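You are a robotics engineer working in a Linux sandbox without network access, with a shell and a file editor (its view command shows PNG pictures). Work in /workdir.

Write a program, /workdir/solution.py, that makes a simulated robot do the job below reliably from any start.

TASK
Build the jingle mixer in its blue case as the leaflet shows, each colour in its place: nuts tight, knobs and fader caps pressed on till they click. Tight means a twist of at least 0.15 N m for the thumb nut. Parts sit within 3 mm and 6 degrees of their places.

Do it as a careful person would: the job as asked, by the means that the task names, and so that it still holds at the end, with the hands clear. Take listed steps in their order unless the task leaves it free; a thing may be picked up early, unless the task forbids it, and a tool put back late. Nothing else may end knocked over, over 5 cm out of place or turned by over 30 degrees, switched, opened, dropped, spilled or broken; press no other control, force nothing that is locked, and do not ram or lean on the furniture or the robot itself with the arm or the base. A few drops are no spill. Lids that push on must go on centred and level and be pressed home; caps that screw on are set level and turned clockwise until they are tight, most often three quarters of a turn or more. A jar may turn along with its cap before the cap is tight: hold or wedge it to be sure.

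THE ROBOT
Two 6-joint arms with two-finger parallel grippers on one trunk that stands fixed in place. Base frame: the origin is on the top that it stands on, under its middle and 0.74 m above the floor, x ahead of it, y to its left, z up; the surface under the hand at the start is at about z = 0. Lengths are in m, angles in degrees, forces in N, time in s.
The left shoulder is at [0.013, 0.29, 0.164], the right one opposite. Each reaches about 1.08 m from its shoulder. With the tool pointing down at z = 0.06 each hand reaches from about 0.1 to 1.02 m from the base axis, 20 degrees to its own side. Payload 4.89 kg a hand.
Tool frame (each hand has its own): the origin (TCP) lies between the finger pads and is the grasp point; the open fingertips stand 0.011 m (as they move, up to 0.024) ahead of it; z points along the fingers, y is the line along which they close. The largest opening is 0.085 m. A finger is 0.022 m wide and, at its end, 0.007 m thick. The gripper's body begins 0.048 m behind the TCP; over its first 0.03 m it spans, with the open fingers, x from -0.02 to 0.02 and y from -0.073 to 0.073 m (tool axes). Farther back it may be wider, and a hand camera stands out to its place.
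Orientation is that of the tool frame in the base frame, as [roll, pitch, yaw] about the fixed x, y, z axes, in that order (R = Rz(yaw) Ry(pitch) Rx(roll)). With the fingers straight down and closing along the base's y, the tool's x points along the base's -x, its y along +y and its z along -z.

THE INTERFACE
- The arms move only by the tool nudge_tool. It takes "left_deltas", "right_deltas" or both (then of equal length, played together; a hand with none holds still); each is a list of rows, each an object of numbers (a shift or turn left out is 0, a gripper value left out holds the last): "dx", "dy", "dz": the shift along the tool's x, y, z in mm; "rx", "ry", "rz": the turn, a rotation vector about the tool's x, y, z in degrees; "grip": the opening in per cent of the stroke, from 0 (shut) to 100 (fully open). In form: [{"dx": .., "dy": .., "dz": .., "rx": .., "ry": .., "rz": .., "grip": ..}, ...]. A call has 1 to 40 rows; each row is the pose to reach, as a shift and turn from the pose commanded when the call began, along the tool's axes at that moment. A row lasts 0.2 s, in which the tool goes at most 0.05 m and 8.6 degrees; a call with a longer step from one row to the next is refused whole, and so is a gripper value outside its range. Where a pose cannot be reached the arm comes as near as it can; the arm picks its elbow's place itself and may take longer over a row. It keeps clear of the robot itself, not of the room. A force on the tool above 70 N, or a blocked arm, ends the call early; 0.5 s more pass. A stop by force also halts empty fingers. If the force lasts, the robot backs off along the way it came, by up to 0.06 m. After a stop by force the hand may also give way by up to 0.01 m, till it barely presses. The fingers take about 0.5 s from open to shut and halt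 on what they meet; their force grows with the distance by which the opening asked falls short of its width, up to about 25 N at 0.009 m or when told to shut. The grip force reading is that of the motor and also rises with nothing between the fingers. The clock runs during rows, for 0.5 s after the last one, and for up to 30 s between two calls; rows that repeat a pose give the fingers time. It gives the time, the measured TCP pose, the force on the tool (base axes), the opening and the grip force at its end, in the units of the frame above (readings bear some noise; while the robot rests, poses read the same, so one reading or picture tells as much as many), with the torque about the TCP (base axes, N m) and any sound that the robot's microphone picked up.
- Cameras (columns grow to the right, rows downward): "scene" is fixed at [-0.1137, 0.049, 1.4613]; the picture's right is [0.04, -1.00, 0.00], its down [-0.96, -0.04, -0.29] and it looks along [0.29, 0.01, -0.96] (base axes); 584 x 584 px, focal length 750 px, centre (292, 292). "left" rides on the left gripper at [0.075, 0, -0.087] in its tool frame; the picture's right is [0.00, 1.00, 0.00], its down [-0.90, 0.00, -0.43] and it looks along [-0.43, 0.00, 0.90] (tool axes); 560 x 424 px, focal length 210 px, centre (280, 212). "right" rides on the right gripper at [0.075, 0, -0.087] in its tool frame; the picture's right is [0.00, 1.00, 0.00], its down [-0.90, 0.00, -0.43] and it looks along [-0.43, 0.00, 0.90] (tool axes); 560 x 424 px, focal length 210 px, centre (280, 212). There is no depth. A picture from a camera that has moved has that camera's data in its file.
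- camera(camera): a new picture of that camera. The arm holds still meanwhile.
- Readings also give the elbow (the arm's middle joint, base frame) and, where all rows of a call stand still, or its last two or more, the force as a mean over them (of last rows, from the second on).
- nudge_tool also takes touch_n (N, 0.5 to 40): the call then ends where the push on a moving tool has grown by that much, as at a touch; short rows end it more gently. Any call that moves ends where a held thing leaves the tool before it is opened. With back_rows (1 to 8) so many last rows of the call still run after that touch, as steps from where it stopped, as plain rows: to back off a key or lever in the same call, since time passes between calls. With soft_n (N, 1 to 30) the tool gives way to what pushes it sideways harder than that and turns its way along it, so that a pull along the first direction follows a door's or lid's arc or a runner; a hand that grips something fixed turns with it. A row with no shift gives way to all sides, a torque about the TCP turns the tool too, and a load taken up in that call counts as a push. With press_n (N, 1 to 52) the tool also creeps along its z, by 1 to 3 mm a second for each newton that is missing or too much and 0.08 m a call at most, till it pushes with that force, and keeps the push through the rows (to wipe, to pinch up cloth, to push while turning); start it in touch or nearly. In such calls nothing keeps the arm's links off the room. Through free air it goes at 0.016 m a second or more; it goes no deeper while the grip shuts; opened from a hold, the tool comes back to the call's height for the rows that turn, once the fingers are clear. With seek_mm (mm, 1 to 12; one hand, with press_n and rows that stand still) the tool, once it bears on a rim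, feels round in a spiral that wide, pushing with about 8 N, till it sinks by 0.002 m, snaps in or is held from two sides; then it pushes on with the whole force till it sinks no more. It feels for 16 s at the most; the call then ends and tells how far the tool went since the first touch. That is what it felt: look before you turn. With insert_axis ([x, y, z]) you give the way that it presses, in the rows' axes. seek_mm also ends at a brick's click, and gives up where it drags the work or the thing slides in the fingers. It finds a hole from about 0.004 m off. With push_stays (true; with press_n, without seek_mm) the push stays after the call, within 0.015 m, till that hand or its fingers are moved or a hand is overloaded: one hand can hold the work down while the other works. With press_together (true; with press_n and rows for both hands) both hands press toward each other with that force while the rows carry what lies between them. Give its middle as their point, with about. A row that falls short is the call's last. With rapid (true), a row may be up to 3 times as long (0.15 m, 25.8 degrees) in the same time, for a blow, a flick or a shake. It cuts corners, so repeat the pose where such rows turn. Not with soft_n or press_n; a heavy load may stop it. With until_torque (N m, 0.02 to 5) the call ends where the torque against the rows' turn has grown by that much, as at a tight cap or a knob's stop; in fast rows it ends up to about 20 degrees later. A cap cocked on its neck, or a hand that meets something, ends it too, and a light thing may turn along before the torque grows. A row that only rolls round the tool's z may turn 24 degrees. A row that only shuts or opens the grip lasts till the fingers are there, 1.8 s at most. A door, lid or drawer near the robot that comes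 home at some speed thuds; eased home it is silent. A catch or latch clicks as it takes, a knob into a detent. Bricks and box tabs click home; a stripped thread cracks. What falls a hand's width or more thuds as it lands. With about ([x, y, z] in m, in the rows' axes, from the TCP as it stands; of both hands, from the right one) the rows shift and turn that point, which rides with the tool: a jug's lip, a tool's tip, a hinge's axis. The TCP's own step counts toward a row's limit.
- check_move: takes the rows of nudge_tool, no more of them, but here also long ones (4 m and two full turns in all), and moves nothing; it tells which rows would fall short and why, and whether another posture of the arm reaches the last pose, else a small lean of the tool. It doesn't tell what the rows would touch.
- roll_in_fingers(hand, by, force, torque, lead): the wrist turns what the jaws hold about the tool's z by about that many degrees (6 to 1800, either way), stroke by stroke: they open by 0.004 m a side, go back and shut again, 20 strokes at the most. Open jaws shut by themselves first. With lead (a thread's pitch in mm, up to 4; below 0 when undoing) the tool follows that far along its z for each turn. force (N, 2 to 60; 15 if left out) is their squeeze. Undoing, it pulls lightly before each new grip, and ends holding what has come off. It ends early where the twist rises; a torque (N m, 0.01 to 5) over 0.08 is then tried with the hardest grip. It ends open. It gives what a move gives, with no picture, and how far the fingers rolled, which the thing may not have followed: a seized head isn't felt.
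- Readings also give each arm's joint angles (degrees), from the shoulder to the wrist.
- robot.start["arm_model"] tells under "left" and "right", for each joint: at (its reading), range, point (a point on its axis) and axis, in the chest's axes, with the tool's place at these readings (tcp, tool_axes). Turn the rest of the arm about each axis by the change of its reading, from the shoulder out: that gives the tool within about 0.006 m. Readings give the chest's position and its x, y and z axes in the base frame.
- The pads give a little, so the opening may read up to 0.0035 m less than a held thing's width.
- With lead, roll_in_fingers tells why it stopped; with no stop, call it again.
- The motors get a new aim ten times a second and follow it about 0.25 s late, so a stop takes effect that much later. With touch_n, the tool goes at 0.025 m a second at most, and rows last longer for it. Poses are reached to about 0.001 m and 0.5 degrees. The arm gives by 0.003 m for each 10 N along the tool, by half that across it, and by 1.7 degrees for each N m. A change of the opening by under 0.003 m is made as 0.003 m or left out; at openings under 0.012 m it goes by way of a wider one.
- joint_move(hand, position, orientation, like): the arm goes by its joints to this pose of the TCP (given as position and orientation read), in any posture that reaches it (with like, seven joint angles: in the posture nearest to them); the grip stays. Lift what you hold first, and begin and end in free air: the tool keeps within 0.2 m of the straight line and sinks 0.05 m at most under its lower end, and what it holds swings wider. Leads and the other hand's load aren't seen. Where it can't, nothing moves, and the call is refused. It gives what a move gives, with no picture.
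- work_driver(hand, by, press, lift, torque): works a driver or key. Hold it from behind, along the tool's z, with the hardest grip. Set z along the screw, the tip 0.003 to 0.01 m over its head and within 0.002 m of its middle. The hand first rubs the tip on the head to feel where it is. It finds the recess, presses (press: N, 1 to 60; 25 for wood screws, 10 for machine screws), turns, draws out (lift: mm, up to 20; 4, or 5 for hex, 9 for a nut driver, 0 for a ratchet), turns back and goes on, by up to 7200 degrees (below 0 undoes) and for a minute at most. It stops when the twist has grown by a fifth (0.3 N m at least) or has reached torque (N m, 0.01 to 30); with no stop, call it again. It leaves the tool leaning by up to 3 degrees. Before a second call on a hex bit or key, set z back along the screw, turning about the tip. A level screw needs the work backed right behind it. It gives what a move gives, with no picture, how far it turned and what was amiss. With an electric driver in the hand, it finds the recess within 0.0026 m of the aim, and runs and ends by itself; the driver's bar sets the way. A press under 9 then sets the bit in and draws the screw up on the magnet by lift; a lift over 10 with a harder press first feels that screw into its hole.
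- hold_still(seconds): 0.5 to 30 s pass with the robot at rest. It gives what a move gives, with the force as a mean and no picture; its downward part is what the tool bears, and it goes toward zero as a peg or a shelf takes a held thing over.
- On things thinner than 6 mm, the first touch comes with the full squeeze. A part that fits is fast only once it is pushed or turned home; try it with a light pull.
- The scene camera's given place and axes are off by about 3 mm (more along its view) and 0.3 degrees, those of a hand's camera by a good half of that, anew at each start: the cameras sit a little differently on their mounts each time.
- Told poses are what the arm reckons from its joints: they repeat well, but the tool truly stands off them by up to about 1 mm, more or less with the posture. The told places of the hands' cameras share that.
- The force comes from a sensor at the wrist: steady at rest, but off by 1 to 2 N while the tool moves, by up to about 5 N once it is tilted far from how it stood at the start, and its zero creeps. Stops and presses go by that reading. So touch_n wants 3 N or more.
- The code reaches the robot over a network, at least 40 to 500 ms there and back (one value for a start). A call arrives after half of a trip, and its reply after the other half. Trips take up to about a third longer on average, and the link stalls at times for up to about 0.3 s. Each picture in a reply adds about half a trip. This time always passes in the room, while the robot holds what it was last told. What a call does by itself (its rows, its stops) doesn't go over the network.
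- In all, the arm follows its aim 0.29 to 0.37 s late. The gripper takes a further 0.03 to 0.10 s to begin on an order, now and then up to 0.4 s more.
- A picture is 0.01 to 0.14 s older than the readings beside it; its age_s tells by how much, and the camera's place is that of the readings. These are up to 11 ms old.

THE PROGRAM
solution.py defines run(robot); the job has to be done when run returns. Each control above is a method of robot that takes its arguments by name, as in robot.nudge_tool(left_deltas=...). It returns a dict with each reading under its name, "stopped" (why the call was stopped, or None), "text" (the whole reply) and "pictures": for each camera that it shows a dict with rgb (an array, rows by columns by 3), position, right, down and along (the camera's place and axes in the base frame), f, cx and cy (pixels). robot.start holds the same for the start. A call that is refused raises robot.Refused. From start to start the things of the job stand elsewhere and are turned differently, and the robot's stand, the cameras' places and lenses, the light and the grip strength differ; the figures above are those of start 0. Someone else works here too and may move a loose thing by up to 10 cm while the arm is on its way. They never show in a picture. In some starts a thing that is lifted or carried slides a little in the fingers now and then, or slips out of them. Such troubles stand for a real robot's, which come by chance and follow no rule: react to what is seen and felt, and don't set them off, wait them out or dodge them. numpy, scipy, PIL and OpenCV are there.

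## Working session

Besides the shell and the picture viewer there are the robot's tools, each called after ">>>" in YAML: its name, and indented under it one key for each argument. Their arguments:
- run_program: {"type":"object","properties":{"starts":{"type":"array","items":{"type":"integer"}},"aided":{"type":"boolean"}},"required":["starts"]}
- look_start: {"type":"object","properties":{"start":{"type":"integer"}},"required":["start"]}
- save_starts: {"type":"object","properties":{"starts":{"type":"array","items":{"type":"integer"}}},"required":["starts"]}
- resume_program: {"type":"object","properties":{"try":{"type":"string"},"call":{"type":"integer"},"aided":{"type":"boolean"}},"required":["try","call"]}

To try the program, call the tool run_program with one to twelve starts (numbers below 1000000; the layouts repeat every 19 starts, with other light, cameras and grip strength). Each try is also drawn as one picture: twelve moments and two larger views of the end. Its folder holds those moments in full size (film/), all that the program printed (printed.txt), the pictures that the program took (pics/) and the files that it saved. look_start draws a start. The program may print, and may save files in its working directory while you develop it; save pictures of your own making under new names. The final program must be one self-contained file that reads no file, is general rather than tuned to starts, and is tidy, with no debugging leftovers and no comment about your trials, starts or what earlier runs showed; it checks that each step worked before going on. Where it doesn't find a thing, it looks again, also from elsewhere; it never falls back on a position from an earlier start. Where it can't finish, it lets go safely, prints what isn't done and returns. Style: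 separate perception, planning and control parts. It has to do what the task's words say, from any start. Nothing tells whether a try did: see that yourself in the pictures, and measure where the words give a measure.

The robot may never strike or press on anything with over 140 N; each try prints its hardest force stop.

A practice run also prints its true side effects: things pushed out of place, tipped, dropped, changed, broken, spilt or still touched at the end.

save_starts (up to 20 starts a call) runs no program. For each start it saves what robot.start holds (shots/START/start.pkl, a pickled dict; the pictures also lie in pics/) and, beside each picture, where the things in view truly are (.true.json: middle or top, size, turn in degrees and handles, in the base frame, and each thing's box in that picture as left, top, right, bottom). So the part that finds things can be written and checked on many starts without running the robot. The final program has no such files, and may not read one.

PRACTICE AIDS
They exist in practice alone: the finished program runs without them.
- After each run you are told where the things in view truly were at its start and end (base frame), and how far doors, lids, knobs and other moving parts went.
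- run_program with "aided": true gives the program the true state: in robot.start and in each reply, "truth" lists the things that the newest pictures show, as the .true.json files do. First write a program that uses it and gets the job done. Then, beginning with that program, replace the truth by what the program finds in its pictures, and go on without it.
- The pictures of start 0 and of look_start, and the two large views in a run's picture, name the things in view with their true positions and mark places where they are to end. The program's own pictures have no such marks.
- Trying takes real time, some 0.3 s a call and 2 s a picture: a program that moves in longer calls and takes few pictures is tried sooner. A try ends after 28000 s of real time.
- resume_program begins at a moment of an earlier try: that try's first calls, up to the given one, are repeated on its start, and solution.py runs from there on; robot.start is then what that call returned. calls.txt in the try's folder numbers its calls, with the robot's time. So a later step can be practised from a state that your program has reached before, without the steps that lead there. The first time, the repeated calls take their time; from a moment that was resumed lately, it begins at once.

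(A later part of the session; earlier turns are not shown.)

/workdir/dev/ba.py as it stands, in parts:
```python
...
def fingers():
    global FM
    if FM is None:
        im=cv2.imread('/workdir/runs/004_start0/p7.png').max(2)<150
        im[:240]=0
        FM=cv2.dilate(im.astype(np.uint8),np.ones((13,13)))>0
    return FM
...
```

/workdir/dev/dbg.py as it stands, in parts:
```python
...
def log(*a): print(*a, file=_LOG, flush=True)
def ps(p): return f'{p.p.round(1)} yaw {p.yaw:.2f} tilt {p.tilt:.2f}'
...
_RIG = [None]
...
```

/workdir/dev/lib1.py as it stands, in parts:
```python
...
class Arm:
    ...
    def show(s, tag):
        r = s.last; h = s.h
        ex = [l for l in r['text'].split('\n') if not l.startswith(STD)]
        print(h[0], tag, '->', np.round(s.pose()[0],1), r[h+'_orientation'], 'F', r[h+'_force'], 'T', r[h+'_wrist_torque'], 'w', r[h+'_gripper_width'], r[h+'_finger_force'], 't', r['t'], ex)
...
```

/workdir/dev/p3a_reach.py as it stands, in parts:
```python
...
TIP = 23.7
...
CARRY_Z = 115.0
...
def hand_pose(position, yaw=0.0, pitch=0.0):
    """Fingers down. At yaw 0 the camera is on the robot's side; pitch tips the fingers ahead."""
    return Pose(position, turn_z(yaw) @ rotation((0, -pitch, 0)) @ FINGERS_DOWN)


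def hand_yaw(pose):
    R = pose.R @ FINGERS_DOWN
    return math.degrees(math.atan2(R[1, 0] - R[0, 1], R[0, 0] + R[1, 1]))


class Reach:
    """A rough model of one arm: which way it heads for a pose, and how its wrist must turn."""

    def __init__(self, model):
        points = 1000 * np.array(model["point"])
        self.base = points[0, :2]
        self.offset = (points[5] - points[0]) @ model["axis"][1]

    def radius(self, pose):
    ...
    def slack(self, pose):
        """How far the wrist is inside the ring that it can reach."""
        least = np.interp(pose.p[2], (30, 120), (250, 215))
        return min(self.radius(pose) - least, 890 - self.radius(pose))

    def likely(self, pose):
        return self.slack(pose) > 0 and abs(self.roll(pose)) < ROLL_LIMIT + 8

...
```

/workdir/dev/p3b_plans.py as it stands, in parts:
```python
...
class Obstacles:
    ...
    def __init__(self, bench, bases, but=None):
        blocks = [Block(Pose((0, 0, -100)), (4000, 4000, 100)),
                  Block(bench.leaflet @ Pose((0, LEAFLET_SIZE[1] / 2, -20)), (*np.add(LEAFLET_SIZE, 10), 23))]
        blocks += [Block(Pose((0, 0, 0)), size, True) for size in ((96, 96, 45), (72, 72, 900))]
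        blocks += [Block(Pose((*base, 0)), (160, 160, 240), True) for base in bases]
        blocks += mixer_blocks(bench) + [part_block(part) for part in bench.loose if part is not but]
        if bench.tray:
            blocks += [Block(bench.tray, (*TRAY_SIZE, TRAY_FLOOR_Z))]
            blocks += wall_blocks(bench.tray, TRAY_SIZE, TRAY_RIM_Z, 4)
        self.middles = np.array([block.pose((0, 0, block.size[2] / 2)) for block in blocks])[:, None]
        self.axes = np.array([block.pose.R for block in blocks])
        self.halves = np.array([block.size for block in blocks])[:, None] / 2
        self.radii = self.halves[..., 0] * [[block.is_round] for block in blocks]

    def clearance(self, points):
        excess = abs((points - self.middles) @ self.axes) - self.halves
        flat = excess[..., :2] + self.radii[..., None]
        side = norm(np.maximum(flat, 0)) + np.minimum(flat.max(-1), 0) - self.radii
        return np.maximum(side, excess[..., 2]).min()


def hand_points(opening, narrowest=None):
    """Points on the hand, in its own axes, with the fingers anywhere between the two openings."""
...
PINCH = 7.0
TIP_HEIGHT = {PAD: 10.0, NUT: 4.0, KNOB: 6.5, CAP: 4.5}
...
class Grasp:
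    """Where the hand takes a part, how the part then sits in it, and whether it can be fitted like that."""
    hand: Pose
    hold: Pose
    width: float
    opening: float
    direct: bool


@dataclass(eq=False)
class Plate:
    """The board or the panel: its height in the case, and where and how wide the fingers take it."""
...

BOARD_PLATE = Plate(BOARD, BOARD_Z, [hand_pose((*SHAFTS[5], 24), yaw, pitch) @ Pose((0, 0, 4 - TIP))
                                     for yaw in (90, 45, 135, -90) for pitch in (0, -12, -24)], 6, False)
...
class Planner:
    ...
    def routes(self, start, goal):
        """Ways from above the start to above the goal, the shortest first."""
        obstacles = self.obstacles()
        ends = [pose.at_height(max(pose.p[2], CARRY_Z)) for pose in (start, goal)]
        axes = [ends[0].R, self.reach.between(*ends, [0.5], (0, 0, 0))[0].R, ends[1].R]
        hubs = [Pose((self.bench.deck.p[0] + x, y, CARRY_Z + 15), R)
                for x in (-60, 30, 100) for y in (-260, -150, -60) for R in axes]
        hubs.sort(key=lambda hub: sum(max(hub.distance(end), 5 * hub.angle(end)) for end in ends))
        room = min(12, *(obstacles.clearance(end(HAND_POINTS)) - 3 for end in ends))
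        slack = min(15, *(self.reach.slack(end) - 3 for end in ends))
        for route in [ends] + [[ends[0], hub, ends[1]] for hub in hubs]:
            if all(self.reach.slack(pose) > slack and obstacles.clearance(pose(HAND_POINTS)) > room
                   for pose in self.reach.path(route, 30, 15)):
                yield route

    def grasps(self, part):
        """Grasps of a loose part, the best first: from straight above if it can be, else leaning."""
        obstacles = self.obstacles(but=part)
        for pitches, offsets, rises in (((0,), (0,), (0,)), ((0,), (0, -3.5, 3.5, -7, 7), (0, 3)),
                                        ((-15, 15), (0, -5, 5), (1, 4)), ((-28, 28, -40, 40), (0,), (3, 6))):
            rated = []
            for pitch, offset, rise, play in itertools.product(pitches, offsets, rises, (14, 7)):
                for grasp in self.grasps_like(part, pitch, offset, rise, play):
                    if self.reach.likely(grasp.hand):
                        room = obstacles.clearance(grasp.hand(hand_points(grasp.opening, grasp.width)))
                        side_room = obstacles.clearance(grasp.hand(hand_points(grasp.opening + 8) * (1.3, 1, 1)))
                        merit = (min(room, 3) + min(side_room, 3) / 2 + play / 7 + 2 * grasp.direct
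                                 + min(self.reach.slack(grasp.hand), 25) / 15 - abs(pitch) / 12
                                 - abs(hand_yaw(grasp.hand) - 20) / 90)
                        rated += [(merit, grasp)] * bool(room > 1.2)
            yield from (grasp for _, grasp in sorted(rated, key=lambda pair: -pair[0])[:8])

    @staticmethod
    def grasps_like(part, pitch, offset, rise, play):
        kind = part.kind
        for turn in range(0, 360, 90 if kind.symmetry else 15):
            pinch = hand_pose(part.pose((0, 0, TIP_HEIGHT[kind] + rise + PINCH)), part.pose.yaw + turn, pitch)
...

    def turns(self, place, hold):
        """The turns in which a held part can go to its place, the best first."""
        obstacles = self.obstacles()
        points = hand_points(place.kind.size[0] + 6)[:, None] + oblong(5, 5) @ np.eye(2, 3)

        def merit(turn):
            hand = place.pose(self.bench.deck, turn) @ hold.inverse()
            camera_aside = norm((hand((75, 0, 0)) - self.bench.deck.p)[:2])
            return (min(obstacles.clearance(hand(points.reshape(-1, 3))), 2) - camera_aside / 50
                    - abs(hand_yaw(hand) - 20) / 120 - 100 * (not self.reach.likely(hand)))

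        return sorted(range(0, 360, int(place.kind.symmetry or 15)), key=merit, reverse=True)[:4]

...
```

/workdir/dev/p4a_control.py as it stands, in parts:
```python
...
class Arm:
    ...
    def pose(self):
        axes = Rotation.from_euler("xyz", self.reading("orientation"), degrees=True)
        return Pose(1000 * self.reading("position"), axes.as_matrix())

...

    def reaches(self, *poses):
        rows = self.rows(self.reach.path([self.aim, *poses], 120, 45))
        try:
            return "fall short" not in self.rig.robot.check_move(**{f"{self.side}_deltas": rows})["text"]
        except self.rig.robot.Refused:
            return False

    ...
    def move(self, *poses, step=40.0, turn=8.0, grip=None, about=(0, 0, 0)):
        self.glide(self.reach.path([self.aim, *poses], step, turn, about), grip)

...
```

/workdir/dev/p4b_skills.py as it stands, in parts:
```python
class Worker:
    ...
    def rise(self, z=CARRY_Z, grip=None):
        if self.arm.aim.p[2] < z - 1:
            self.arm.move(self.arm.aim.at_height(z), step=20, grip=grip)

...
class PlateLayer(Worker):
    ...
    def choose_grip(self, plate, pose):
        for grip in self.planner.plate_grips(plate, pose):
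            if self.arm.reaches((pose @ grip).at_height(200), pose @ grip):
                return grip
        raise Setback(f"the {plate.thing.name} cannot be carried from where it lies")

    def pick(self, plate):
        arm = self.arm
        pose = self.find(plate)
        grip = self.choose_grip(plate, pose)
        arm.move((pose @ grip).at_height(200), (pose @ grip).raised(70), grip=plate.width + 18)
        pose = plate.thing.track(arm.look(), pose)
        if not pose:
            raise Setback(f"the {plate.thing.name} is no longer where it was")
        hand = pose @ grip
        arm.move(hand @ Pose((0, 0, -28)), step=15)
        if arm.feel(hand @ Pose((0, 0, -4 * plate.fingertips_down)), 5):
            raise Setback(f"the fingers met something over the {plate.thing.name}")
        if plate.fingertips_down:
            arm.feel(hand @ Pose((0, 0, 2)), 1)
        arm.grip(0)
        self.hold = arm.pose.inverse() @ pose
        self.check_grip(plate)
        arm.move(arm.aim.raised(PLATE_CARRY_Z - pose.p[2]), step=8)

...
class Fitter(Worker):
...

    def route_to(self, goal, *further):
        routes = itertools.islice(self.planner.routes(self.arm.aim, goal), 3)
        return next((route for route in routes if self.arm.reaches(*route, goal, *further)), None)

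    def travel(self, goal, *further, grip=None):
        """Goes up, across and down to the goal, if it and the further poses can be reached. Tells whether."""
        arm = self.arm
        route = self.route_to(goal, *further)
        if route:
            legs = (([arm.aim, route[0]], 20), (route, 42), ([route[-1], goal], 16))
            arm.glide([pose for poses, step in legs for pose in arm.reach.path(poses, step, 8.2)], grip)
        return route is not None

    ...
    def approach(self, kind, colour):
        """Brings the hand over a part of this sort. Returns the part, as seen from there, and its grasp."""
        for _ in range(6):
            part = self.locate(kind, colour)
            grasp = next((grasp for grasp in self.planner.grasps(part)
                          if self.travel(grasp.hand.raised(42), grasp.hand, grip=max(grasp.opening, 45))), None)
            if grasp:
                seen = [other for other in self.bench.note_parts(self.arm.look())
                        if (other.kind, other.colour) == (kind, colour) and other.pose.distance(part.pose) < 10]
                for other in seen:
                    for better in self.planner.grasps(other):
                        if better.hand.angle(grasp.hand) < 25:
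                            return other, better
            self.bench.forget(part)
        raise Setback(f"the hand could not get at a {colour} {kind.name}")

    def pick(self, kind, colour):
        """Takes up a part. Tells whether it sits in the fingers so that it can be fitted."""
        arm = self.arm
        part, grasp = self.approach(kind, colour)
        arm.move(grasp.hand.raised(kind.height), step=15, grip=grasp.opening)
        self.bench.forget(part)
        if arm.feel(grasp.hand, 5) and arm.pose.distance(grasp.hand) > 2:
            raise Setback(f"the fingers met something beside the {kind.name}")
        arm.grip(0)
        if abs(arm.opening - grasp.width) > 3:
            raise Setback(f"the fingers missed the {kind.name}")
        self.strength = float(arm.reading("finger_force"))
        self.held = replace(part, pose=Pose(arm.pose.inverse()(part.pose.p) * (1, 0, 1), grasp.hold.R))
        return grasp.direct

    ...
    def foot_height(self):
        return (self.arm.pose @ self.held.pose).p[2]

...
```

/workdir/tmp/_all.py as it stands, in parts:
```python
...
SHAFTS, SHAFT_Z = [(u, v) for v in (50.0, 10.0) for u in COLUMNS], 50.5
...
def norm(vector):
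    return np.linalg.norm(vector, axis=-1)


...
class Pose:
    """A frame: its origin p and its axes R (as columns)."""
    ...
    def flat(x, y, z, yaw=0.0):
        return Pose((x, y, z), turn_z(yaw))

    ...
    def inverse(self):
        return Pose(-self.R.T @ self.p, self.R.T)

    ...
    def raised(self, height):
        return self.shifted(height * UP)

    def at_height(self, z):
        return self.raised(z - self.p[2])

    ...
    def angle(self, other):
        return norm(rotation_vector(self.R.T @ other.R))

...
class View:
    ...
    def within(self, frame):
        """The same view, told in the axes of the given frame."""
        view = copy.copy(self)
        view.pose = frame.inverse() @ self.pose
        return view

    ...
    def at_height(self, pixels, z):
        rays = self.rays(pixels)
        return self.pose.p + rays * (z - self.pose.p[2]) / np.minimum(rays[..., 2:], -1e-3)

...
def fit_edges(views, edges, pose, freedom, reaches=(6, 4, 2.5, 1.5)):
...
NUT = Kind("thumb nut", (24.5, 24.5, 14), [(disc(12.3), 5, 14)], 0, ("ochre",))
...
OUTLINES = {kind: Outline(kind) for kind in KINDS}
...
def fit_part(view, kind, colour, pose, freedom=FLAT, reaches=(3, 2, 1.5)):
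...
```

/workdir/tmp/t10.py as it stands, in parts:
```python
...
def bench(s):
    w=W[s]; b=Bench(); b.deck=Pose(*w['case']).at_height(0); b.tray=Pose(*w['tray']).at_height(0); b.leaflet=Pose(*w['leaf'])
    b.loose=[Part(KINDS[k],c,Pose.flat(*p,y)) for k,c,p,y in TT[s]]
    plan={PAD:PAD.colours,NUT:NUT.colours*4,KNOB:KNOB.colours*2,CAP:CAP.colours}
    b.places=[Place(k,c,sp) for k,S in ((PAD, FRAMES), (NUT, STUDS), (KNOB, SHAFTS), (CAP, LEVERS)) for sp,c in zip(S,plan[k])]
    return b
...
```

```bash
cd /workdir; python3 - <<'E'
s=open('dev/p3a_reach.py').read()
s=s.replace('''class Reach:''','''def backed(hand, distance):
    """The hand drawn back along its fingers."""
    return hand @ Pose((0, 0, -distance))


def backed_to(hand, z):
    return backed(hand, max(z - hand.p[2], 0) / abs(hand.R[2, 2]))


class Reach:''')
open('dev/p3a_reach.py','w').write(s)
s=open('dev/p3b_plans.py').read()
s=s.replace("ends = [pose.at_height(max(pose.p[2], CARRY_Z)) for","ends = [backed_to(pose, CARRY_Z) for")
s=s.replace("(160, 160, 240)","(170, 170, 240)")
s=s.replace("hand_pose((*SHAFTS[5], 24), yaw, pitch) @ Pose((0, 0, 4 - TIP))","backed(hand_pose((*SHAFTS[5], 24), yaw, pitch), TIP - 4)")
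a=s.index('    def grasps(self, part)'); b=s.index('    def turns(')
s=s[:a]+'''    def grasps(self, part):
        """Grasps of a loose part, the best first: from straight above if it can be, else leaning."""
        obstacles = self.obstacles(but=part)
        for styles in GRASP_STYLES:
            rated = []
            for grasp in (grasp for style in itertools.product(*styles) for grasp in grasps_in_style(part, *style)):
                hand = grasp.hand
                if self.reach.likely(hand):
                    room = obstacles.clearance(hand(hand_points(grasp.opening, grasp.width)))
                    side_room = obstacles.clearance(hand(hand_points(grasp.opening + 8) * (1.3, 1, 1)))
                    merit = (min(room, 3) + min(side_room, 3) / 2 + grasp.merit
                             + min(self.reach.slack(hand), 30) / 12 - abs(hand_yaw(hand) - 20) / 90)
                    if room > 1.2:
                        rated.append((merit, grasp))
            chosen = []
            for _, grasp in sorted(rated, key=lambda pair: -pair[0]):
                if len(chosen) < 8 and all(grasp.hand.angle(other.hand) > 10 for other in chosen):
                    chosen.append(grasp)
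                    yield grasp

'''+s[b:]
s=s.replace('''@dataclass(eq=False)
class Plate:''','''# From plain to awkward: the leans, sideways offsets, extra heights, skews and spare openings to try.
GRASP_STYLES = (((0,), (0,), (0,), (0,), (14, 7)),
                ((0,), (0, -3.5, 3.5, -7, 7), (0, 3), (0,), (14, 7)),
                ((-15, 15), (0, -5, 5), (1, 4), (0,), (14, 7)),
                ((-30, 30, -42, 42), (0,), (3, 6), (0, -25, 25), (14, 7)))


def grasps_in_style(part, pitch, offset, rise, skew, play):
    """The grasps of one style all round a part. Fingers that come askew turn the part square as they shut."""
    kind = part.kind
    if skew and not kind.symmetry:
        return
    for turn in range(0, 360, 90 if kind.symmetry else 15):
        pinch = hand_pose(part.pose((0, 0, TIP_HEIGHT[kind] + rise + PINCH)), part.pose.yaw + turn + skew, pitch)
        hand = pinch @ Pose((offset, 0, PINCH - TIP))
        gripped = part.pose @ Pose.flat(0, 0, 0, skew if kind.symmetry else turn)
        width = kind.size[1 if turn % 180 == 0 else 0]
        direct = pitch == 0 and width == kind.size[0] and abs(offset) <= (0 if kind is NUT else 4)
        yield Grasp(hand, hand.inverse() @ gripped, width, width + play + abs(skew) / 3, direct,
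                    play / 7 + 2 * direct - abs(pitch) / 12 - abs(skew) / 25)


@dataclass(eq=False)
class Plate:''').replace("    direct: bool\n","    direct: bool\n    merit: float\n")
open('dev/p3b_plans.py','w').write(s)
s=open('dev/p4a_control.py').read()
s=s.replace("def reaches(self, *poses):","def reaches(self, *poses, grip=None):").replace("[self.aim, *poses], 120, 45))","[self.aim, *poses], 120, 45), grip)")
open('dev/p4a_control.py','w').write(s)
s=open('dev/p4b_skills.py').read()
s=s.replace("self.arm.move(self.arm.aim.at_height(z), step=20","self.arm.move(backed_to(self.arm.aim, z), step=20")
a=s.index('    def route_to'); b=s.index('    def travel')
s=s[:a]+s[b:]
s=s.replace('''        route = self.route_to(goal, *further)
''','''        routes = itertools.islice(self.planner.routes(arm.aim, goal), 3)
        route = next((route for route in routes if arm.reaches(*route, goal, *further, grip=grip)), None)
''')
s=s.replace("grasp.hand.raised(42)","backed(grasp.hand, 42)").replace("grasp.hand.raised(kind.height)","backed(grasp.hand, kind.height)")
s=s.replace("hand @ Pose((0, 0, -28))","backed(hand, 28)").replace("hand @ Pose((0, 0, -4 * plate.fingertips_down))","backed(hand, 4 * plate.fingertips_down)").replace("hand @ Pose((0, 0, 2))","backed(hand, -2)")
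s=s.replace("(pose @ grip).at_height(200)","backed_to(pose @ grip, 200)").replace("(pose @ grip).raised(70)","backed(pose @ grip, 70)")
open('dev/p4b_skills.py','w').write(s)
E
cat >> dev/dbg.py <<'E'
import builtins
def print(*a, **k):
    builtins.print(*a, **k)
    if 'file' not in k: log('##', *a)
def _wrap(cls, name, show):
    f = getattr(cls, name) if cls else globals()[name]
    def g(*a, **k):
        r = f(*a, **k)
        try: log('  >', name, show(a, r))
        except Exception as e: log('  > logerr', name, e)
        return r
    if cls: setattr(cls, name, g)
    else: globals()[name] = g
def _near(p):
    T = [t for t in _RIG[0].robot.truth if norm(1000*np.array(t['centre'][:2])-p[:2]) < 12]
    return [(t['name'], t['centre'][:2], t['yaw'], t['tilt'], t['foot_top_z']) for t in T]
_wrap(None, 'calibrate_mount', lambda a, r: r)
_wrap(None, 'held_pose', lambda a, r: (a[2].kind.name, a[2].pose.p, (lambda f: (f.pose.p-a[2].pose.p, round(f.share, 2), f.count))(fit_edges([a[0].within(a[1])], OUTLINES[a[2].kind], a[2].pose, (0,), (4, 2.5, 2)))))
_wrap(Bench, 'note_deck', lambda a, r: (r, ps(a[0].deck)))
_wrap(Bench, 'note_parts', lambda a, r: (len(r), len(a[0].loose)))
_wrap(Bench, 'shows_filled', lambda a, r: (r, (lambda s: (lambda p: (p.pose.p-s.p, round(p.pose.angle(s), 1), round(p.quality, 2), _near(s.p)))(fit_part(a[1], a[2].kind, a[2].colour, s)))(a[2].pose(a[0].deck))))
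_wrap(Fitter, 'approach', lambda a, r: (r[0].colour, r[0].kind.name, ps(r[0].pose), round(r[0].quality, 2), r[1].direct, _near(r[0].pose.p)))
_wrap(Fitter, 'offer', lambda a, r: (round(a[0].foot_height(), 1), ((a[0].arm.pose @ a[0].held.pose).p - a[1].pose(a[0].bench.deck).p)))
_wrap(PlateLayer, 'measure_hold', lambda a, r: (ps(r), _near(r.p)))
_wrap(Worker, 'search', lambda a, r: (a[1].name, ps(r)))
np.set_printoptions(legacy='1.25')
E
python3 tmp/t10.py 4 12 | cut -c1-400; dev/mk.sh
```

```text
4 0.6 3.9 ['-', '1/14', '1/14', '-', '1/14', '1/14', '-', '1/14', '1/14', '-', '-', '-'] ['1/28', '-', '1/27', '3/68'] nut[ 465. -259.]  route2,3 nob[ 320. -280.] ind(p15 w20 x-5)r2T cap[ 260. -200.] ind(p15 w14 x-4)r2T cap[ 240. -180.] ind(p42 w24 x-12)r2T route3,2
12 0.2 4.8 ['-', '1/13', '1/13', '-', '1/13', '1/13', '-', '1/13', '1/13', '-', '-', '-'] ['1/17', '-', '1/17', '1/44'] nob[ 320. -280.] ind(p15 w20 x-5)r2T cap[ 240. -180.] ind(p30 w14 x-9)r2T cap[ 280. -220.] ind(p42 w14 x-12)r2T
```

>>> run_program:
  starts: [0]
  aided: true

```text
start 0: the program ran to its end; ended at 969 s after 551 calls; force stops 0; side effects: none; picture: runs/027_start0/film.png
truly, at the start (base frame, m): circuit board middle [0.265, 0.425, 0.032], turned -90.0 degrees; front panel middle [0.522, 0.444, 0.029], turned 133.0 degrees; green jingle pad middle [0.371, -0.208, 0.015], turned -90.0 degrees; orange jingle pad middle [0.371, -0.08, 0.015], turned -90.0 degrees; purple jingle pad middle [0.371, -0.272, 0.015], turned -90.0 degrees; white jingle pad middle [0.371, -0.144, 0.015], turned -90.0 degrees; thumb nut middle [0.311, -0.08, 0.011], turned -90.0 degrees; thumb nut middle [0.311, -0.144, 0.011], turned -90.0 degrees; thumb nut middle [0.434, -0.179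, 0.007], turned -92.0 degrees; thumb nut middle [0.311, -0.272, 0.011], turned -90.0 degrees; red knob middle [0.265, -0.101, 0.014], turned -126.0 degrees; red knob middle [0.454, -0.237, 0.01], turned -6.0 degrees; blue knob middle [0.275, -0.192, 0.014], turned 16.0 degrees; blue knob middle [0.111, -0.119, 0.01], turned 52.0 degrees; yellow knob middle [0.268, -0.235, 0.014], turned -116.0 degrees; yellow knob middle [0.254, -0.276, 0.014], turned -90.0 degrees
truly, at the end (base frame, m): circuit board middle [0.27, 0.11, 0.036], turned -90.0 degrees; front panel middle [0.27, 0.11, 0.047], turned -90.0 degrees; green jingle pad middle [0.265, 0.071, 0.034], turned 90.0 degrees; orange jingle pad middle [0.266, 0.029, 0.034], turned -180.0 degrees; purple jingle pad middle [0.223, 0.07, 0.034], turned 0.0 degrees; white jingle pad middle [0.224, 0.028, 0.034], turned -180.0 degrees; thumb nut middle [0.202, 0.227, 0.044], turned -8.0 degrees; thumb nut middle [0.337, -0.007, 0.044], turned -168.0 degrees; thumb nut middle [0.203, -0.007, 0.044], turned 85.0 degrees; thumb nut middle [0.336, 0.227, 0.044], turned -68.0 degrees; red knob middle [0.319, 0.191, 0.048], turned -82.0 degrees; red knob middle [0.279, 0.19, 0.048], turned 69.0 degrees; blue knob middle [0.319, 0.153, 0.048], turned 28.0 degrees; blue knob middle [0.279, 0.152, 0.048], turned 79.0 degrees; yellow knob middle [0.32, 0.115, 0.048], turned -105.0 degrees; yellow knob middle [0.28, 0.114, 0.048], turned -62.0 degrees
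Setback: the pad has slid in the fingers.
Setback: the fader cap has slid in the fingers.
The mixer is built.
While letting go: the robot refused a move: 113.88235294117646 is not a number from 0 to 100.
```

```bash
cd /workdir; cat > dev/sm.sh <<'E'
#!/bin/sh
# sm.sh run pattern : summary lines
cd /workdir; d=$(ls -dt runs/${1:-*}*/ | head -1); grep -E "${2:-^  >|^##}" $d/log.txt | sed 's/array//g; s/ T \[[^]]*\]//; s/nudge//; s/lean \[[^]]*\] //; s/, .insert_axis.: \[[^]]*\]//; s/; the commanded pose is now the measured one//; s/ tilt 0.00//; s/  */ /g' | cut -c1-${3:-170}
E
chmod +x dev/sm.sh; dev/sm.sh 027 "held_pose|offer|shows_filled|##|measure_hold|calib|search" 150
```

```text
 > search ('case', '[270.1 108.1 -0.1] yaw -90.11')
 > calibrate_mount [ 1.88 0.98 0.04 0.12 -0.02 -0.02]
 > search ('leaflet', '[471.5 25.4 5.1] yaw -90.37 tilt 60.00')
 > search ('case', '[268.9 109.9 0.5] yaw -89.92')
 > calibrate_mount [ 0.33 0.42 0.35 -0. -0.09 -0.02]
 > search ('case', '[269.2 109.6 0.3] yaw -89.99')
 > search ('circuit board', '[264.3 424.8 17.7] yaw -90.01 tilt 0.37')
 > measure_hold ('[263.8 424.3 79.9] yaw -89.96 tilt 0.04', [('circuit board', [0.264, 0.425], -90.0, 0, [0.078, 0.109])])
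 > measure_hold ('[268.7 109.8 80.6] yaw -90.00 tilt 0.10', [('circuit board', [0.269, 0.11], -90.0, 0, [0.078, 0.109])])
 > measure_hold ('[268.4 110. 60.4] yaw -89.98 tilt 0.13', [('circuit board', [0.269, 0.11], -90.0, 0, [0.058, 0.09])])
 > measure_hold ('[268.8 109. 22.5] yaw -89.97 tilt 0.19', [('circuit board', [0.269, 0.109], -90.0, 0, [0.02, 0.051])])
 > held_pose ('pad', ([ 0.05, -0. , 34.5 ]), (([1.5, 0. , 0. ]), 0.68, 21))
## Setback: the pad has slid in the fingers.
 > held_pose ('pad', ([-0.12, -0. , 33.5 ]), (([0.15, 0. , 0. ]), 0.93, 26))
 > offer (22.5, ([-0.54, -0.03, 0.1 ]))
 > shows_filled (True, (([-1.31, -0.05, 0. ]), 0.5, 0.69, [('green jingle pad', [0.265, 0.069], 90.0, 0, [0.023, 0.045])]))
 > held_pose ('pad', ([ 0.26, 0. , 33.3 ]), (([0.1, 0. , 0. ]), 0.97, 28))
 > offer (22.5, ([0.38, 0. , 0.1 ]))
 > shows_filled (True, (([-0.92, 0.15, 0. ]), 0.3, 0.87, [('orange jingle pad', [0.266, 0.027], -180.0, 0, [0.023, 0.045])]))
 > held_pose ('pad', ([-0.22, -0. , 34.1 ]), (([0.24, 0. , 0. ]), 0.79, 22))
 > offer (25.1, ([0.47, 1.06, 2.7 ]))
 > shows_filled (True, (([-0.2 , 1.79, 0. ]), 1.3, 0.62, [('purple jingle pad', [0.222, 0.071], 0.0, 0, [0.023, 0.045])]))
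 > held_pose ('pad', ([ 0.35, 0. , 33.7 ]), (([-0.95, 0. , 0. ]), 0.79, 22))
 > offer (22.6, ([ 0.22, -0.14, 0.2 ]))
 > shows_filled (True, (([0.24, 0.26, 0. ]), 0.1, 0.92, [('white jingle pad', [0.224, 0.028], -180.0, 0, [0.023, 0.045])]))
 > search ('case', '[269.1 109.7 0.4] yaw -90.10')
 > search ('front panel', '[521.1 443.5 19.8] yaw 132.71 tilt 0.35')
 > measure_hold ('[522.4 440.8 65.8] yaw 133.03 tilt 5.43', [('front panel', [0.522, 0.442], 133.0, 6, [0.047, 0.103])])
 > measure_hold ('[268.2 109.8 76.4] yaw -90.15 tilt 1.42', [('circuit board', [0.27, 0.111], -90.0, 0, [0.02, 0.051]), ('front panel', [0.269, 0.11],
 > measure_hold ('[269.6 110.4 60.4] yaw -90.15 tilt 0.22', [('circuit board', [0.27, 0.111], -90.0, 0, [0.02, 0.051]), ('front panel', [0.27, 0.11], 
 > measure_hold ('[269.2 109.9 37.3] yaw -90.15 tilt 0.07', [('circuit board', [0.27, 0.111], -90.0, 0, [0.02, 0.051]), ('front panel', [0.27, 0.11], 
 > held_pose ('thumb nut', ([ 0.12, -0. , 27.4 ]), (([0.57, 0. , 0. ]), 0.64, 9))
 > offer (45.9, ([0.23, 0.67, 8.61]))
 > shows_filled (True, (([-0.2 , -0.46, 0. ]), 0.0, 0.93, [('thumb nut', [0.202, 0.227], -9.0, 0, [0.037, 0.051])]))
 > held_pose ('thumb nut', ([-0.11, 0. , 27.5 ]), (([0.01, 0. , 0. ]), 0.85, 11))
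 > offer (43.1, ([-0.63, -0.05, 5.8 ]))
 > shows_filled (True, (([-0.59, 0.18, 0. ]), 0.0, 0.87, [('thumb nut', [0.336, -0.007], -168.0, 0, [0.037, 0.051])]))
 > held_pose ('thumb nut', ([ 0.71, 0. , 27.6 ]), (([0.88, 0. , 0. ]), 0.62, 8))
 > offer (46.2, ([0.51, 0.13, 8.9 ]))
 > shows_filled (True, (([-1.13, -0.22, 0. ]), 0.0, 0.97, [('thumb nut', [0.336, 0.227], -68.0, 0, [0.037, 0.051])]))
 > held_pose ('thumb nut', ([ 0.04, -0. , 28.3 ]), (([0.36, 0. , 0. ]), 0.93, 13))
 > offer (44.1, ([-0.23, -0.18, 6.8 ]))
 > shows_filled (True, (([-0.29, -0.13, 0. ]), 0.0, 0.93, [('thumb nut', [0.203, -0.007], 85.0, 0, [0.037, 0.051])]))
 > held_pose ('knob', ([ 0.5, -0. , 30.1]), (([-0.55, 0. , 0. ]), 0.77, 10))
 > offer (50.9, ([ 0.29, 0.65, 12.8 ]))
 > shows_filled (True, (([-0.17, -0.08, 0. ]), 0.0, 1.0, [('red knob', [0.32, 0.191], -82.0, 0, [0.038, 0.057])]))
 > held_pose ('knob', ([-0.08, 0. , 30.2 ]), (([-0.12, 0. , 0. ]), 1.0, 12))
 > offer (38.9, ([-0.31, -0.05, 0.8 ]))
 > shows_filled (True, (([-0.34, 0.15, 0. ]), 0.0, 1.0, [('blue knob', [0.32, 0.153], 28.0, 0, [0.038, 0.057])]))
 > held_pose ('knob', ([ 0.52, 0. , 29.8 ]), (([-0.65, 0. , 0. ]), 0.69, 9))
 > offer (39.0, ([0.2 , 0.65, 0.9 ]))
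 > shows_filled (True, (([-0.27, -0.11, 0. ]), 0.0, 0.97, [('yellow knob', [0.32, 0.115], -105.0, 0, [0.038, 0.057])]))
 > held_pose ('knob', ([ 0.45, 0. , 30.6 ]), (([0.33, 0. , 0. ]), 0.92, 12))
 > offer (39.3, ([0. , 0.12, 1.2 ]))
 > shows_filled (True, (([ 0.06, -0.08, 0. ]), 0.0, 1.0, [('red knob', [0.28, 0.191], 69.0, 0, [0.038, 0.057])]))
 > held_pose ('knob', ([ 0.3, -0. , 29.6]), (([-0.07, 0. , 0. ]), 0.92, 12))
 > offer (39.4, ([-0.41, 0.75, 1.3 ]))
 > shows_filled (True, (([-0.2 , -0.02, 0. ]), 0.0, 1.0, [('blue knob', [0.28, 0.153], 79.0, 0, [0.038, 0.057])]))
 > held_pose ('knob', ([-0.28, 0. , 29.9 ]), (([-0.66, 0. , 0. ]), 1.0, 12))
 > offer (38.7, ([-0.14, -0.55, 0.6 ]))
 > shows_filled (True, (([-0.5 , -0.48, 0. ]), 0.0, 0.97, [('circuit board', [0.27, 0.11], -90.0, 0, [0.02, 0.051]), ('front panel', [0.27, 0.11], -90
 > held_pose ('fader cap', ([ 0.02, -0. , 28.1 ]), (([-0.38, 0. , 0. ]), 0.82, 9))
 > offer (39.0, ([-0.16, -0.08, 0.9 ]))
 > shows_filled (True, (([ 0.12, -0.28, 0. ]), 0.8, 0.75, []))
 > held_pose ('fader cap', ([ 0.64, -0. , 28.1 ]), (([-0.24, 0. , 0. ]), 0.73, 8))
 > offer (39.3, ([-0.08, 0.26, 1.2 ]))
 > shows_filled (True, (([-0.19, -0.12, 0. ]), 1.1, 0.75, []))
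 > held_pose ('fader cap', ([ 0.14, 0. , 28. ]), (([-1.32, 0. , 0. ]), 0.5, 5))
## Setback: the fader cap has slid in the fingers.
 > held_pose ('fader cap', ([-0.37, -0. , 28. ]), (([0.82, 0. , 0. ]), 0.62, 8))
 > offer (39.3, ([-0.08, -0.11, 1.2 ]))
 > shows_filled (True, (([ 0.78, -0.01, 0. ]), 1.0, 0.82, []))
## The mixer is built.
## While letting go: the robot refused a move: 113.88235294117646 is not a number from 0 to 100.
```

View /workdir/runs/027_start0/film.png

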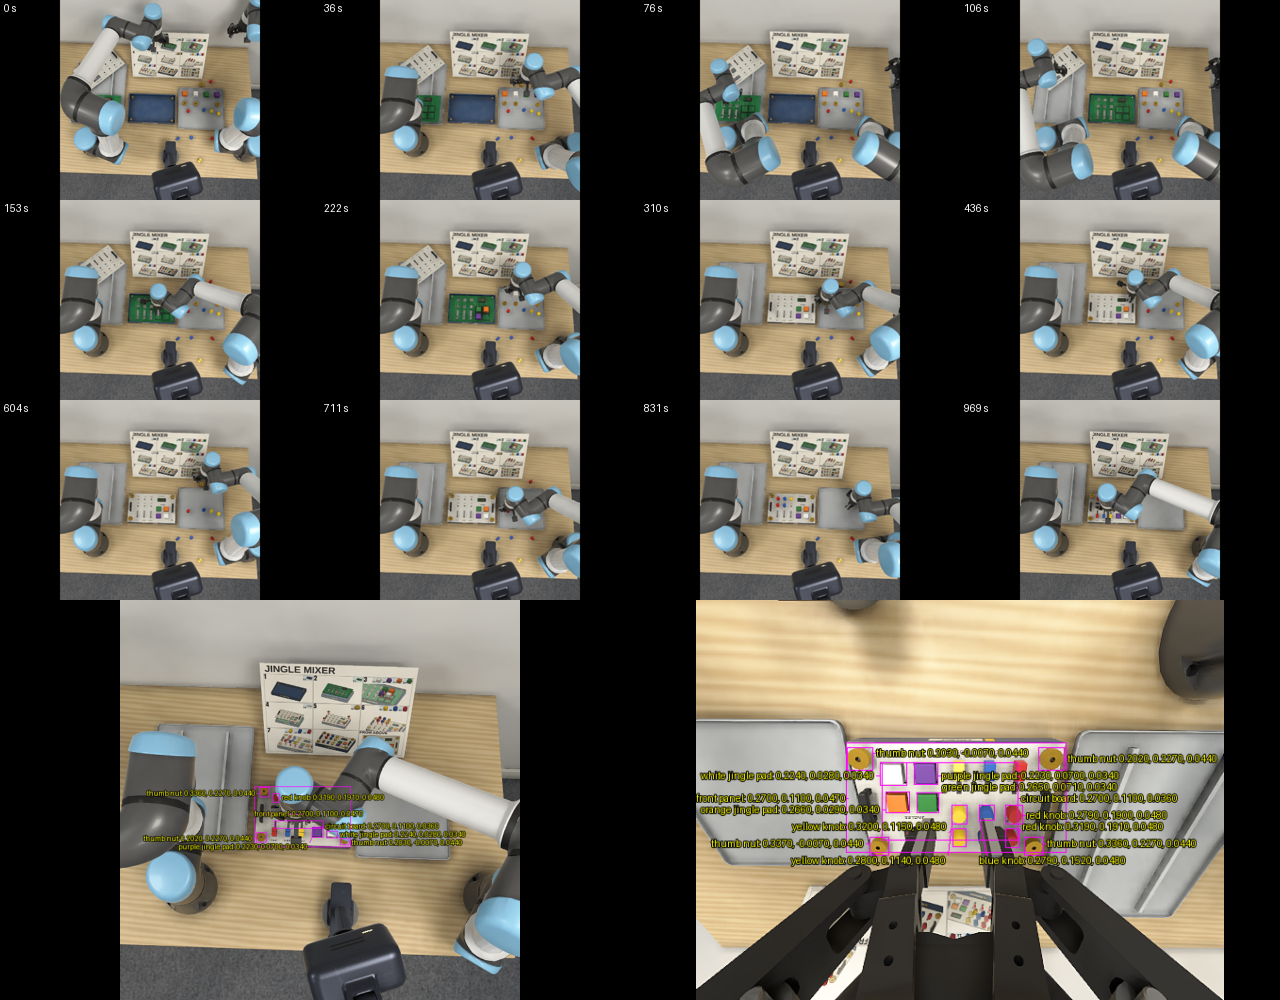

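```bash
cd /workdir; python3 - <<'E'
import re,collections
L=open('runs/027_start0/log.txt').read().split('\n')
T=collections.defaultdict(lambda:[0,0,0]); t0=r0=0; pre=''
for l in L:
    m=re.match(r'\d+ t(\d+)/(\d+) ',l)
    if ' camera ' in l: pre+='C'
    if ' check ' in l: pre+='K'
    if m:
        t,r=map(int,m.groups()); k=next((k for k in('until_torque','seek','press_n','touch_n') if k in l),'plain')+':'+pre[:3]
        T[k][0]+=1;T[k][1]+=t-t0;T[k][2]+=r-r0;t0,r0=t,r;pre=''
for k,v in sorted(T.items()): print(k,v)
E
awk '/thumb nut/{f=1} f' runs/027_start0/log.txt | grep -v "camera\|check\|>" | sed 's/nudge//; s/lean \[[^]]*\] //; s/, .insert_axis.: \[[^]]*\]//; s/(right hand)//; s/  */ /g' | cut -c1-175 | sed -n '2,26p;100,128p'
```

```text
plain: [139, 320, 494]
plain:C [70, 154, 249]
plain:CK [36, 133, 183]
plain:CKK [1, 5, 6]
plain:K [25, 105, 166]
plain:KKK [2, 10, 12]
press_n: [8, 13, 28]
seek: [4, 25, 75]
touch_n: [47, 92, 127]
until_torque: [37, 112, 399]
197 t310/517 r {'touch_n': 4.5} [311.7 -79.9 31.2] yaw -0.1 F [0.1, 0.8, 0.0] T [-0.1, -0.01, 0.02] w 38.8 0.0 
198 t312/521 r [311.7 -79.9 31.4] yaw -0.1 F [0.2, 0.9, 0.2] T [-0.09, 0.0, 0.02] w 24.8 25.0 
200 t317/532 r [203.1 228. 89.4] yaw 104.8 F [0.1, 1.1, -0.2] T [-0.13, 0.02, 0.03] w 24.8 24.7 
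202 t318/535 r [203.4 227.9 76.2] yaw 104.8 F [-0.1, 0.5, -0.6] T [-0.04, -0.02, 0.03] w 24.8 24.6 
203 t319/538 r [203.4 229.1 76.4] yaw 104.8 F [0.3, 0.3, -0.4] T [-0.03, 0.04, 0.01] w 24.8 24.6 
204 t321/542 r {'touch_n': 4.5} [203.4 229.2 73.3] yaw 104.8 F [0.4, 0.5, 0.7] T [-0.04, 0.04, 0.03] w 24.8 24.5 ['stop 5 : TOUCH']
205 t329/568 r {'press_n': 8, 'seek_mm': 3} [201.8 227.9 69.4] yaw 104.8 F [0.3, 0.5, 0.5] T [-0.02, 0.04, 0.01] w 24.8 25.2 ['the right tool went since the first touch: [-0.0
206 t330/571 r [201.8 227.9 69.4] yaw 104.8 F [0.1, 0.8, 0.0] T [-0.07, 0.01, 0.0] w 24.8 13.5 
207 t333/581 r {'until_torque': 0.11} [201.9 226.3 68.8] yaw -88.9 F [0.4, -2.8, 0.2] T [-0.17, 0.05, 0.04] w 24.8 13.5 
208 t338/589 r [202. 227.4 69.4] yaw -139.0 F [0.4, -3.7, 0.5] T [-0.06, 0.03, 0.01] w 24.8 12.9 
209 t341/599 r {'until_torque': 0.11} [201.9 227. 68.6] yaw -88.7 F [0.3, -3.4, 0.5] T [-0.12, 0.11, 0.03] w 24.4 11.6 
210 t346/605 r [202.5 227.6 67.4] yaw -138.8 F [2.1, -1.1, -0.4] T [-0.09, 0.0, 0.03] w 24.8 13.4 
211 t350/618 r {'until_torque': 0.11} [201.7 226.7 66.4] yaw -89.0 F [0.5, -2.3, -0.4] T [-0.13, 0.09, 0.03] w 24.0 11.6 
212 t354/627 r [202.2 227.7 67.3] yaw -138.5 F [2.9, -0.2, -0.4] T [0.0, -0.04, -0.02] w 24.8 12.4 
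213 t358/641 r {'until_torque': 0.11} [201.6 226.3 65.9] yaw -89.2 F [0.9, -6.4, 1.5] T [-0.2, 0.04, 0.03] w 24.0 11.0 
214 t364/650 r [201.9 227.5 66.5] yaw -138.7 F [0.0, -0.1, 1.9] T [-0.1, -0.12, 0.01] w 24.8 13.3 
215 t367/664 r {'until_torque': 0.11} [202. 226.4 65.4] yaw -88.7 F [0.5, -6.3, 1.4] T [-0.25, 0.0, 0.04] w 24.0 12.1 
216 t372/676 r [202.4 227.5 65.7] yaw -138.7 F [2.1, -1.4, 0.5] T [-0.03, -0.07, 0.0] w 24.8 13.0 
217 t376/694 r {'until_torque': 0.11} [201.8 226.3 64.6] yaw -89.1 F [0.4, -2.7, 0.5] T [-0.21, -0.02, 0.03] w 24.0 12.6 
218 t381/704 r [202. 227.4 65.5] yaw -138.9 F [2.0, -2.1, -0.6] T [0.0, 0.06, 0.03] w 24.8 13.8 
219 t384/721 r {'until_torque': 0.11} [201.7 226.4 64.3] yaw -88.6 F [1.5, -3.3, 0.2] T [-0.13, 0.15, 0.03] w 24.0 12.0 
220 t389/730 r [202. 227.3 66.6] yaw -138.9 F [1.7, -1.7, 1.5] T [-0.02, 0.02, 0.0] w 24.8 13.5 
221 t391/742 r {'until_torque': 0.11} [201.9 227.4 65.7] yaw 46.8 F [-0.8, -1.9, -0.2] T [-0.04, 0.03, -0.14] w 24.4 12.7 ['stop 10 : the torque grew by the amount asked; the 
222 t393/746 r [202. 227.5 66. ] yaw 47.4 F [-0.5, 0.2, -0.1] T [-0.05, -0.04, 0.05] w 24.4 21.5 
223 t394/750 r {'until_torque': 0.18} [202.2 227.5 66. ] yaw 39.5 F [0.3, 0.8, -0.3] T [-0.02, 0.03, -0.17] w 24.0 22.2 ['stop 3 : the torque grew by the amount asked; the com
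330 t618/1229 r [ 435.6 -178.8 42.3] yaw -0.0 F [0.0, 0.6, -0.8] T [-0.05, 0.02, 0.02] w 38.8 0.0 
331 t619/1231 r {'touch_n': 4.5} [ 435.5 -178.7 28.2] yaw -0.0 F [-0.4, 0.5, -0.6] T [-0.04, -0.04, 0.01] w 38.8 0.0 
332 t620/1233 r [ 435.6 -178.7 28.3] yaw -0.0 F [0.0, 0.5, -0.2] T [-0.01, 0.0, 0.01] w 24.8 25.0 
334 t625/1242 r [203. -5.7 90.3] yaw -105.1 F [0.4, 0.1, -0.7] T [0.03, 0.07, 0.03] w 24.8 24.6 
336 t627/1245 r [203. -6.8 78.1] yaw -105.1 F [0.0, 0.7, -1.5] T [-0.05, 0.02, 0.01] w 24.8 25.2 
337 t628/1247 r [203. -6.8 77.8] yaw -105.1 F [0.0, 0.4, -1.2] T [-0.03, 0.01, 0.01] w 24.8 25.1 
338 t630/1251 r {'touch_n': 4.5} [202.8 -7.4 72.4] yaw -105.0 F [-1.8, -0.5, -0.7] T [-0.07, -0.01, 0.01] w 24.8 25.0 ['stop 5 : TOUCH']
339 t632/1256 r [202.8 -7.2 73.3] yaw -105.1 F [-0.7, 0.0, -1.2] T [0.0, -0.05, 0.0] w 24.8 13.8 
340 t632/1259 r {'until_torque': 0.11} [202.7 -7.3 73.2] yaw -101.7 F [0.0, 0.1, -1.1] T [0.01, 0.05, 0.0] w 24.8 13.4 
341 t637/1266 r [202.7 -7.1 73. ] yaw -151.9 F [-0.1, 0.2, -0.6] T [0.02, 0.01, 0.0] w 24.8 11.7 
342 t640/1277 r {'until_torque': 0.11} [202.5 -7.4 72.6] yaw -102.1 F [-3.7, -0.5, -0.7] T [0.02, 0.04, 0.02] w 24.0 11.6 
343 t645/1285 r [202.7 -6.9 72.4] yaw -151.7 F [-0.6, 2.0, -0.4] T [0.03, 0.06, 0.02] w 24.8 13.4 
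344 t649/1298 r {'until_torque': 0.11} [202.6 -7.1 71.5] yaw -102.2 F [-2.9, -0.3, -0.4] T [0.02, 0.15, 0.02] w 24.8 12.8 
345 t653/1306 r [203.1 -6.8 71.5] yaw -151.7 F [-1.1, 2.7, -0.3] T [0.03, 0.03, 0.02] w 24.8 12.5 
346 t657/1318 r {'until_torque': 0.11} [202.8 -6.6 70.4] yaw -102.5 F [-1.1, 3.6, -1.2] T [0.06, 0.06, -0.02] w 24.8 12.5 
347 t662/1323 r [202.9 -7.1 71.4] yaw -151.7 F [-1.0, 2.2, -0.5] T [0.08, 0.03, 0.03] w 24.0 11.5 
348 t665/1332 r {'until_torque': 0.11} [202.9 -7. 70.4] yaw -101.9 F [-0.5, 0.7, -0.4] T [-0.03, 0.09, 0.01] w 24.0 10.8 
349 t670/1336 r [203.1 -7. 70.2] yaw -151.7 F [1.0, -0.3, -0.3] T [-0.03, 0.08, 0.02] w 24.8 13.8 
350 t673/1348 r {'until_torque': 0.11} [202.9 -7.4 69.5] yaw -102.0 F [-0.3, -0.1, -0.9] T [0.05, 0.03, 0.01] w 24.8 13.0 
351 t678/1354 r [203. -7.2 70.8] yaw -152.1 F [-0.7, -0.2, -1.3] T [-0.01, 0.0, 0.03] w 24.8 13.1 
352 t682/1368 r {'until_torque': 0.11} [202.7 -7.2 69.8] yaw -101.9 F [0.3, 0.3, -1.1] T [-0.03, 0.05, 0.02] w 24.8 13.5 
353 t686/1373 r [202.6 -7. 71. ] yaw -151.9 F [0.5, 0.4, -1.2] T [0.04, 0.04, 0.0] w 24.4 12.4 
354 t690/1389 r {'until_torque': 0.11} [202.9 -7. 70.1] yaw -101.9 F [-0.3, 0.0, -1.2] T [-0.03, 0.03, 0.03] w 24.4 11.7 
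355 t695/1398 r [202.9 -7. 70.1] yaw -151.7 F [-0.4, 0.2, -0.9] T [-0.04, 0.01, 0.03] w 24.8 13.3 
356 t696/1404 r {'until_torque': 0.11} [202.8 -7.1 69.8] yaw 138.7 F [-0.1, 0.1, -0.3] T [-0.01, 0.05, -0.14] w 24.4 12.8 ['stop 5 : the torque grew by the amount asked; the c
357 t698/1408 r [202.8 -7.2 70.6] yaw 139.1 F [-0.7, -0.1, -1.4] T [0.03, 0.04, -0.01] w 24.4 21.9 
358 t699/1411 r {'until_torque': 0.18} [202.8 -7.2 70.6] yaw 134.0 F [-0.5, 0.6, -1.1] T [-0.06, -0.02, -0.18] w 24.0 22.1 ['stop 3 : the torque grew by the amount asked; the 
359 t701/1416 r [202.7 -7.1 70.6] yaw 104.4 F [0.5, 0.5, -0.8] T [0.0, 0.05, 0.0] w 24.4 22.4 
360 t702/1418 r [202.7 -7.1 70.5] yaw 104.4 F [0.2, 0.5, -0.9] T [-0.04, 0.05, 0.0] w 32.8 0.0 
```

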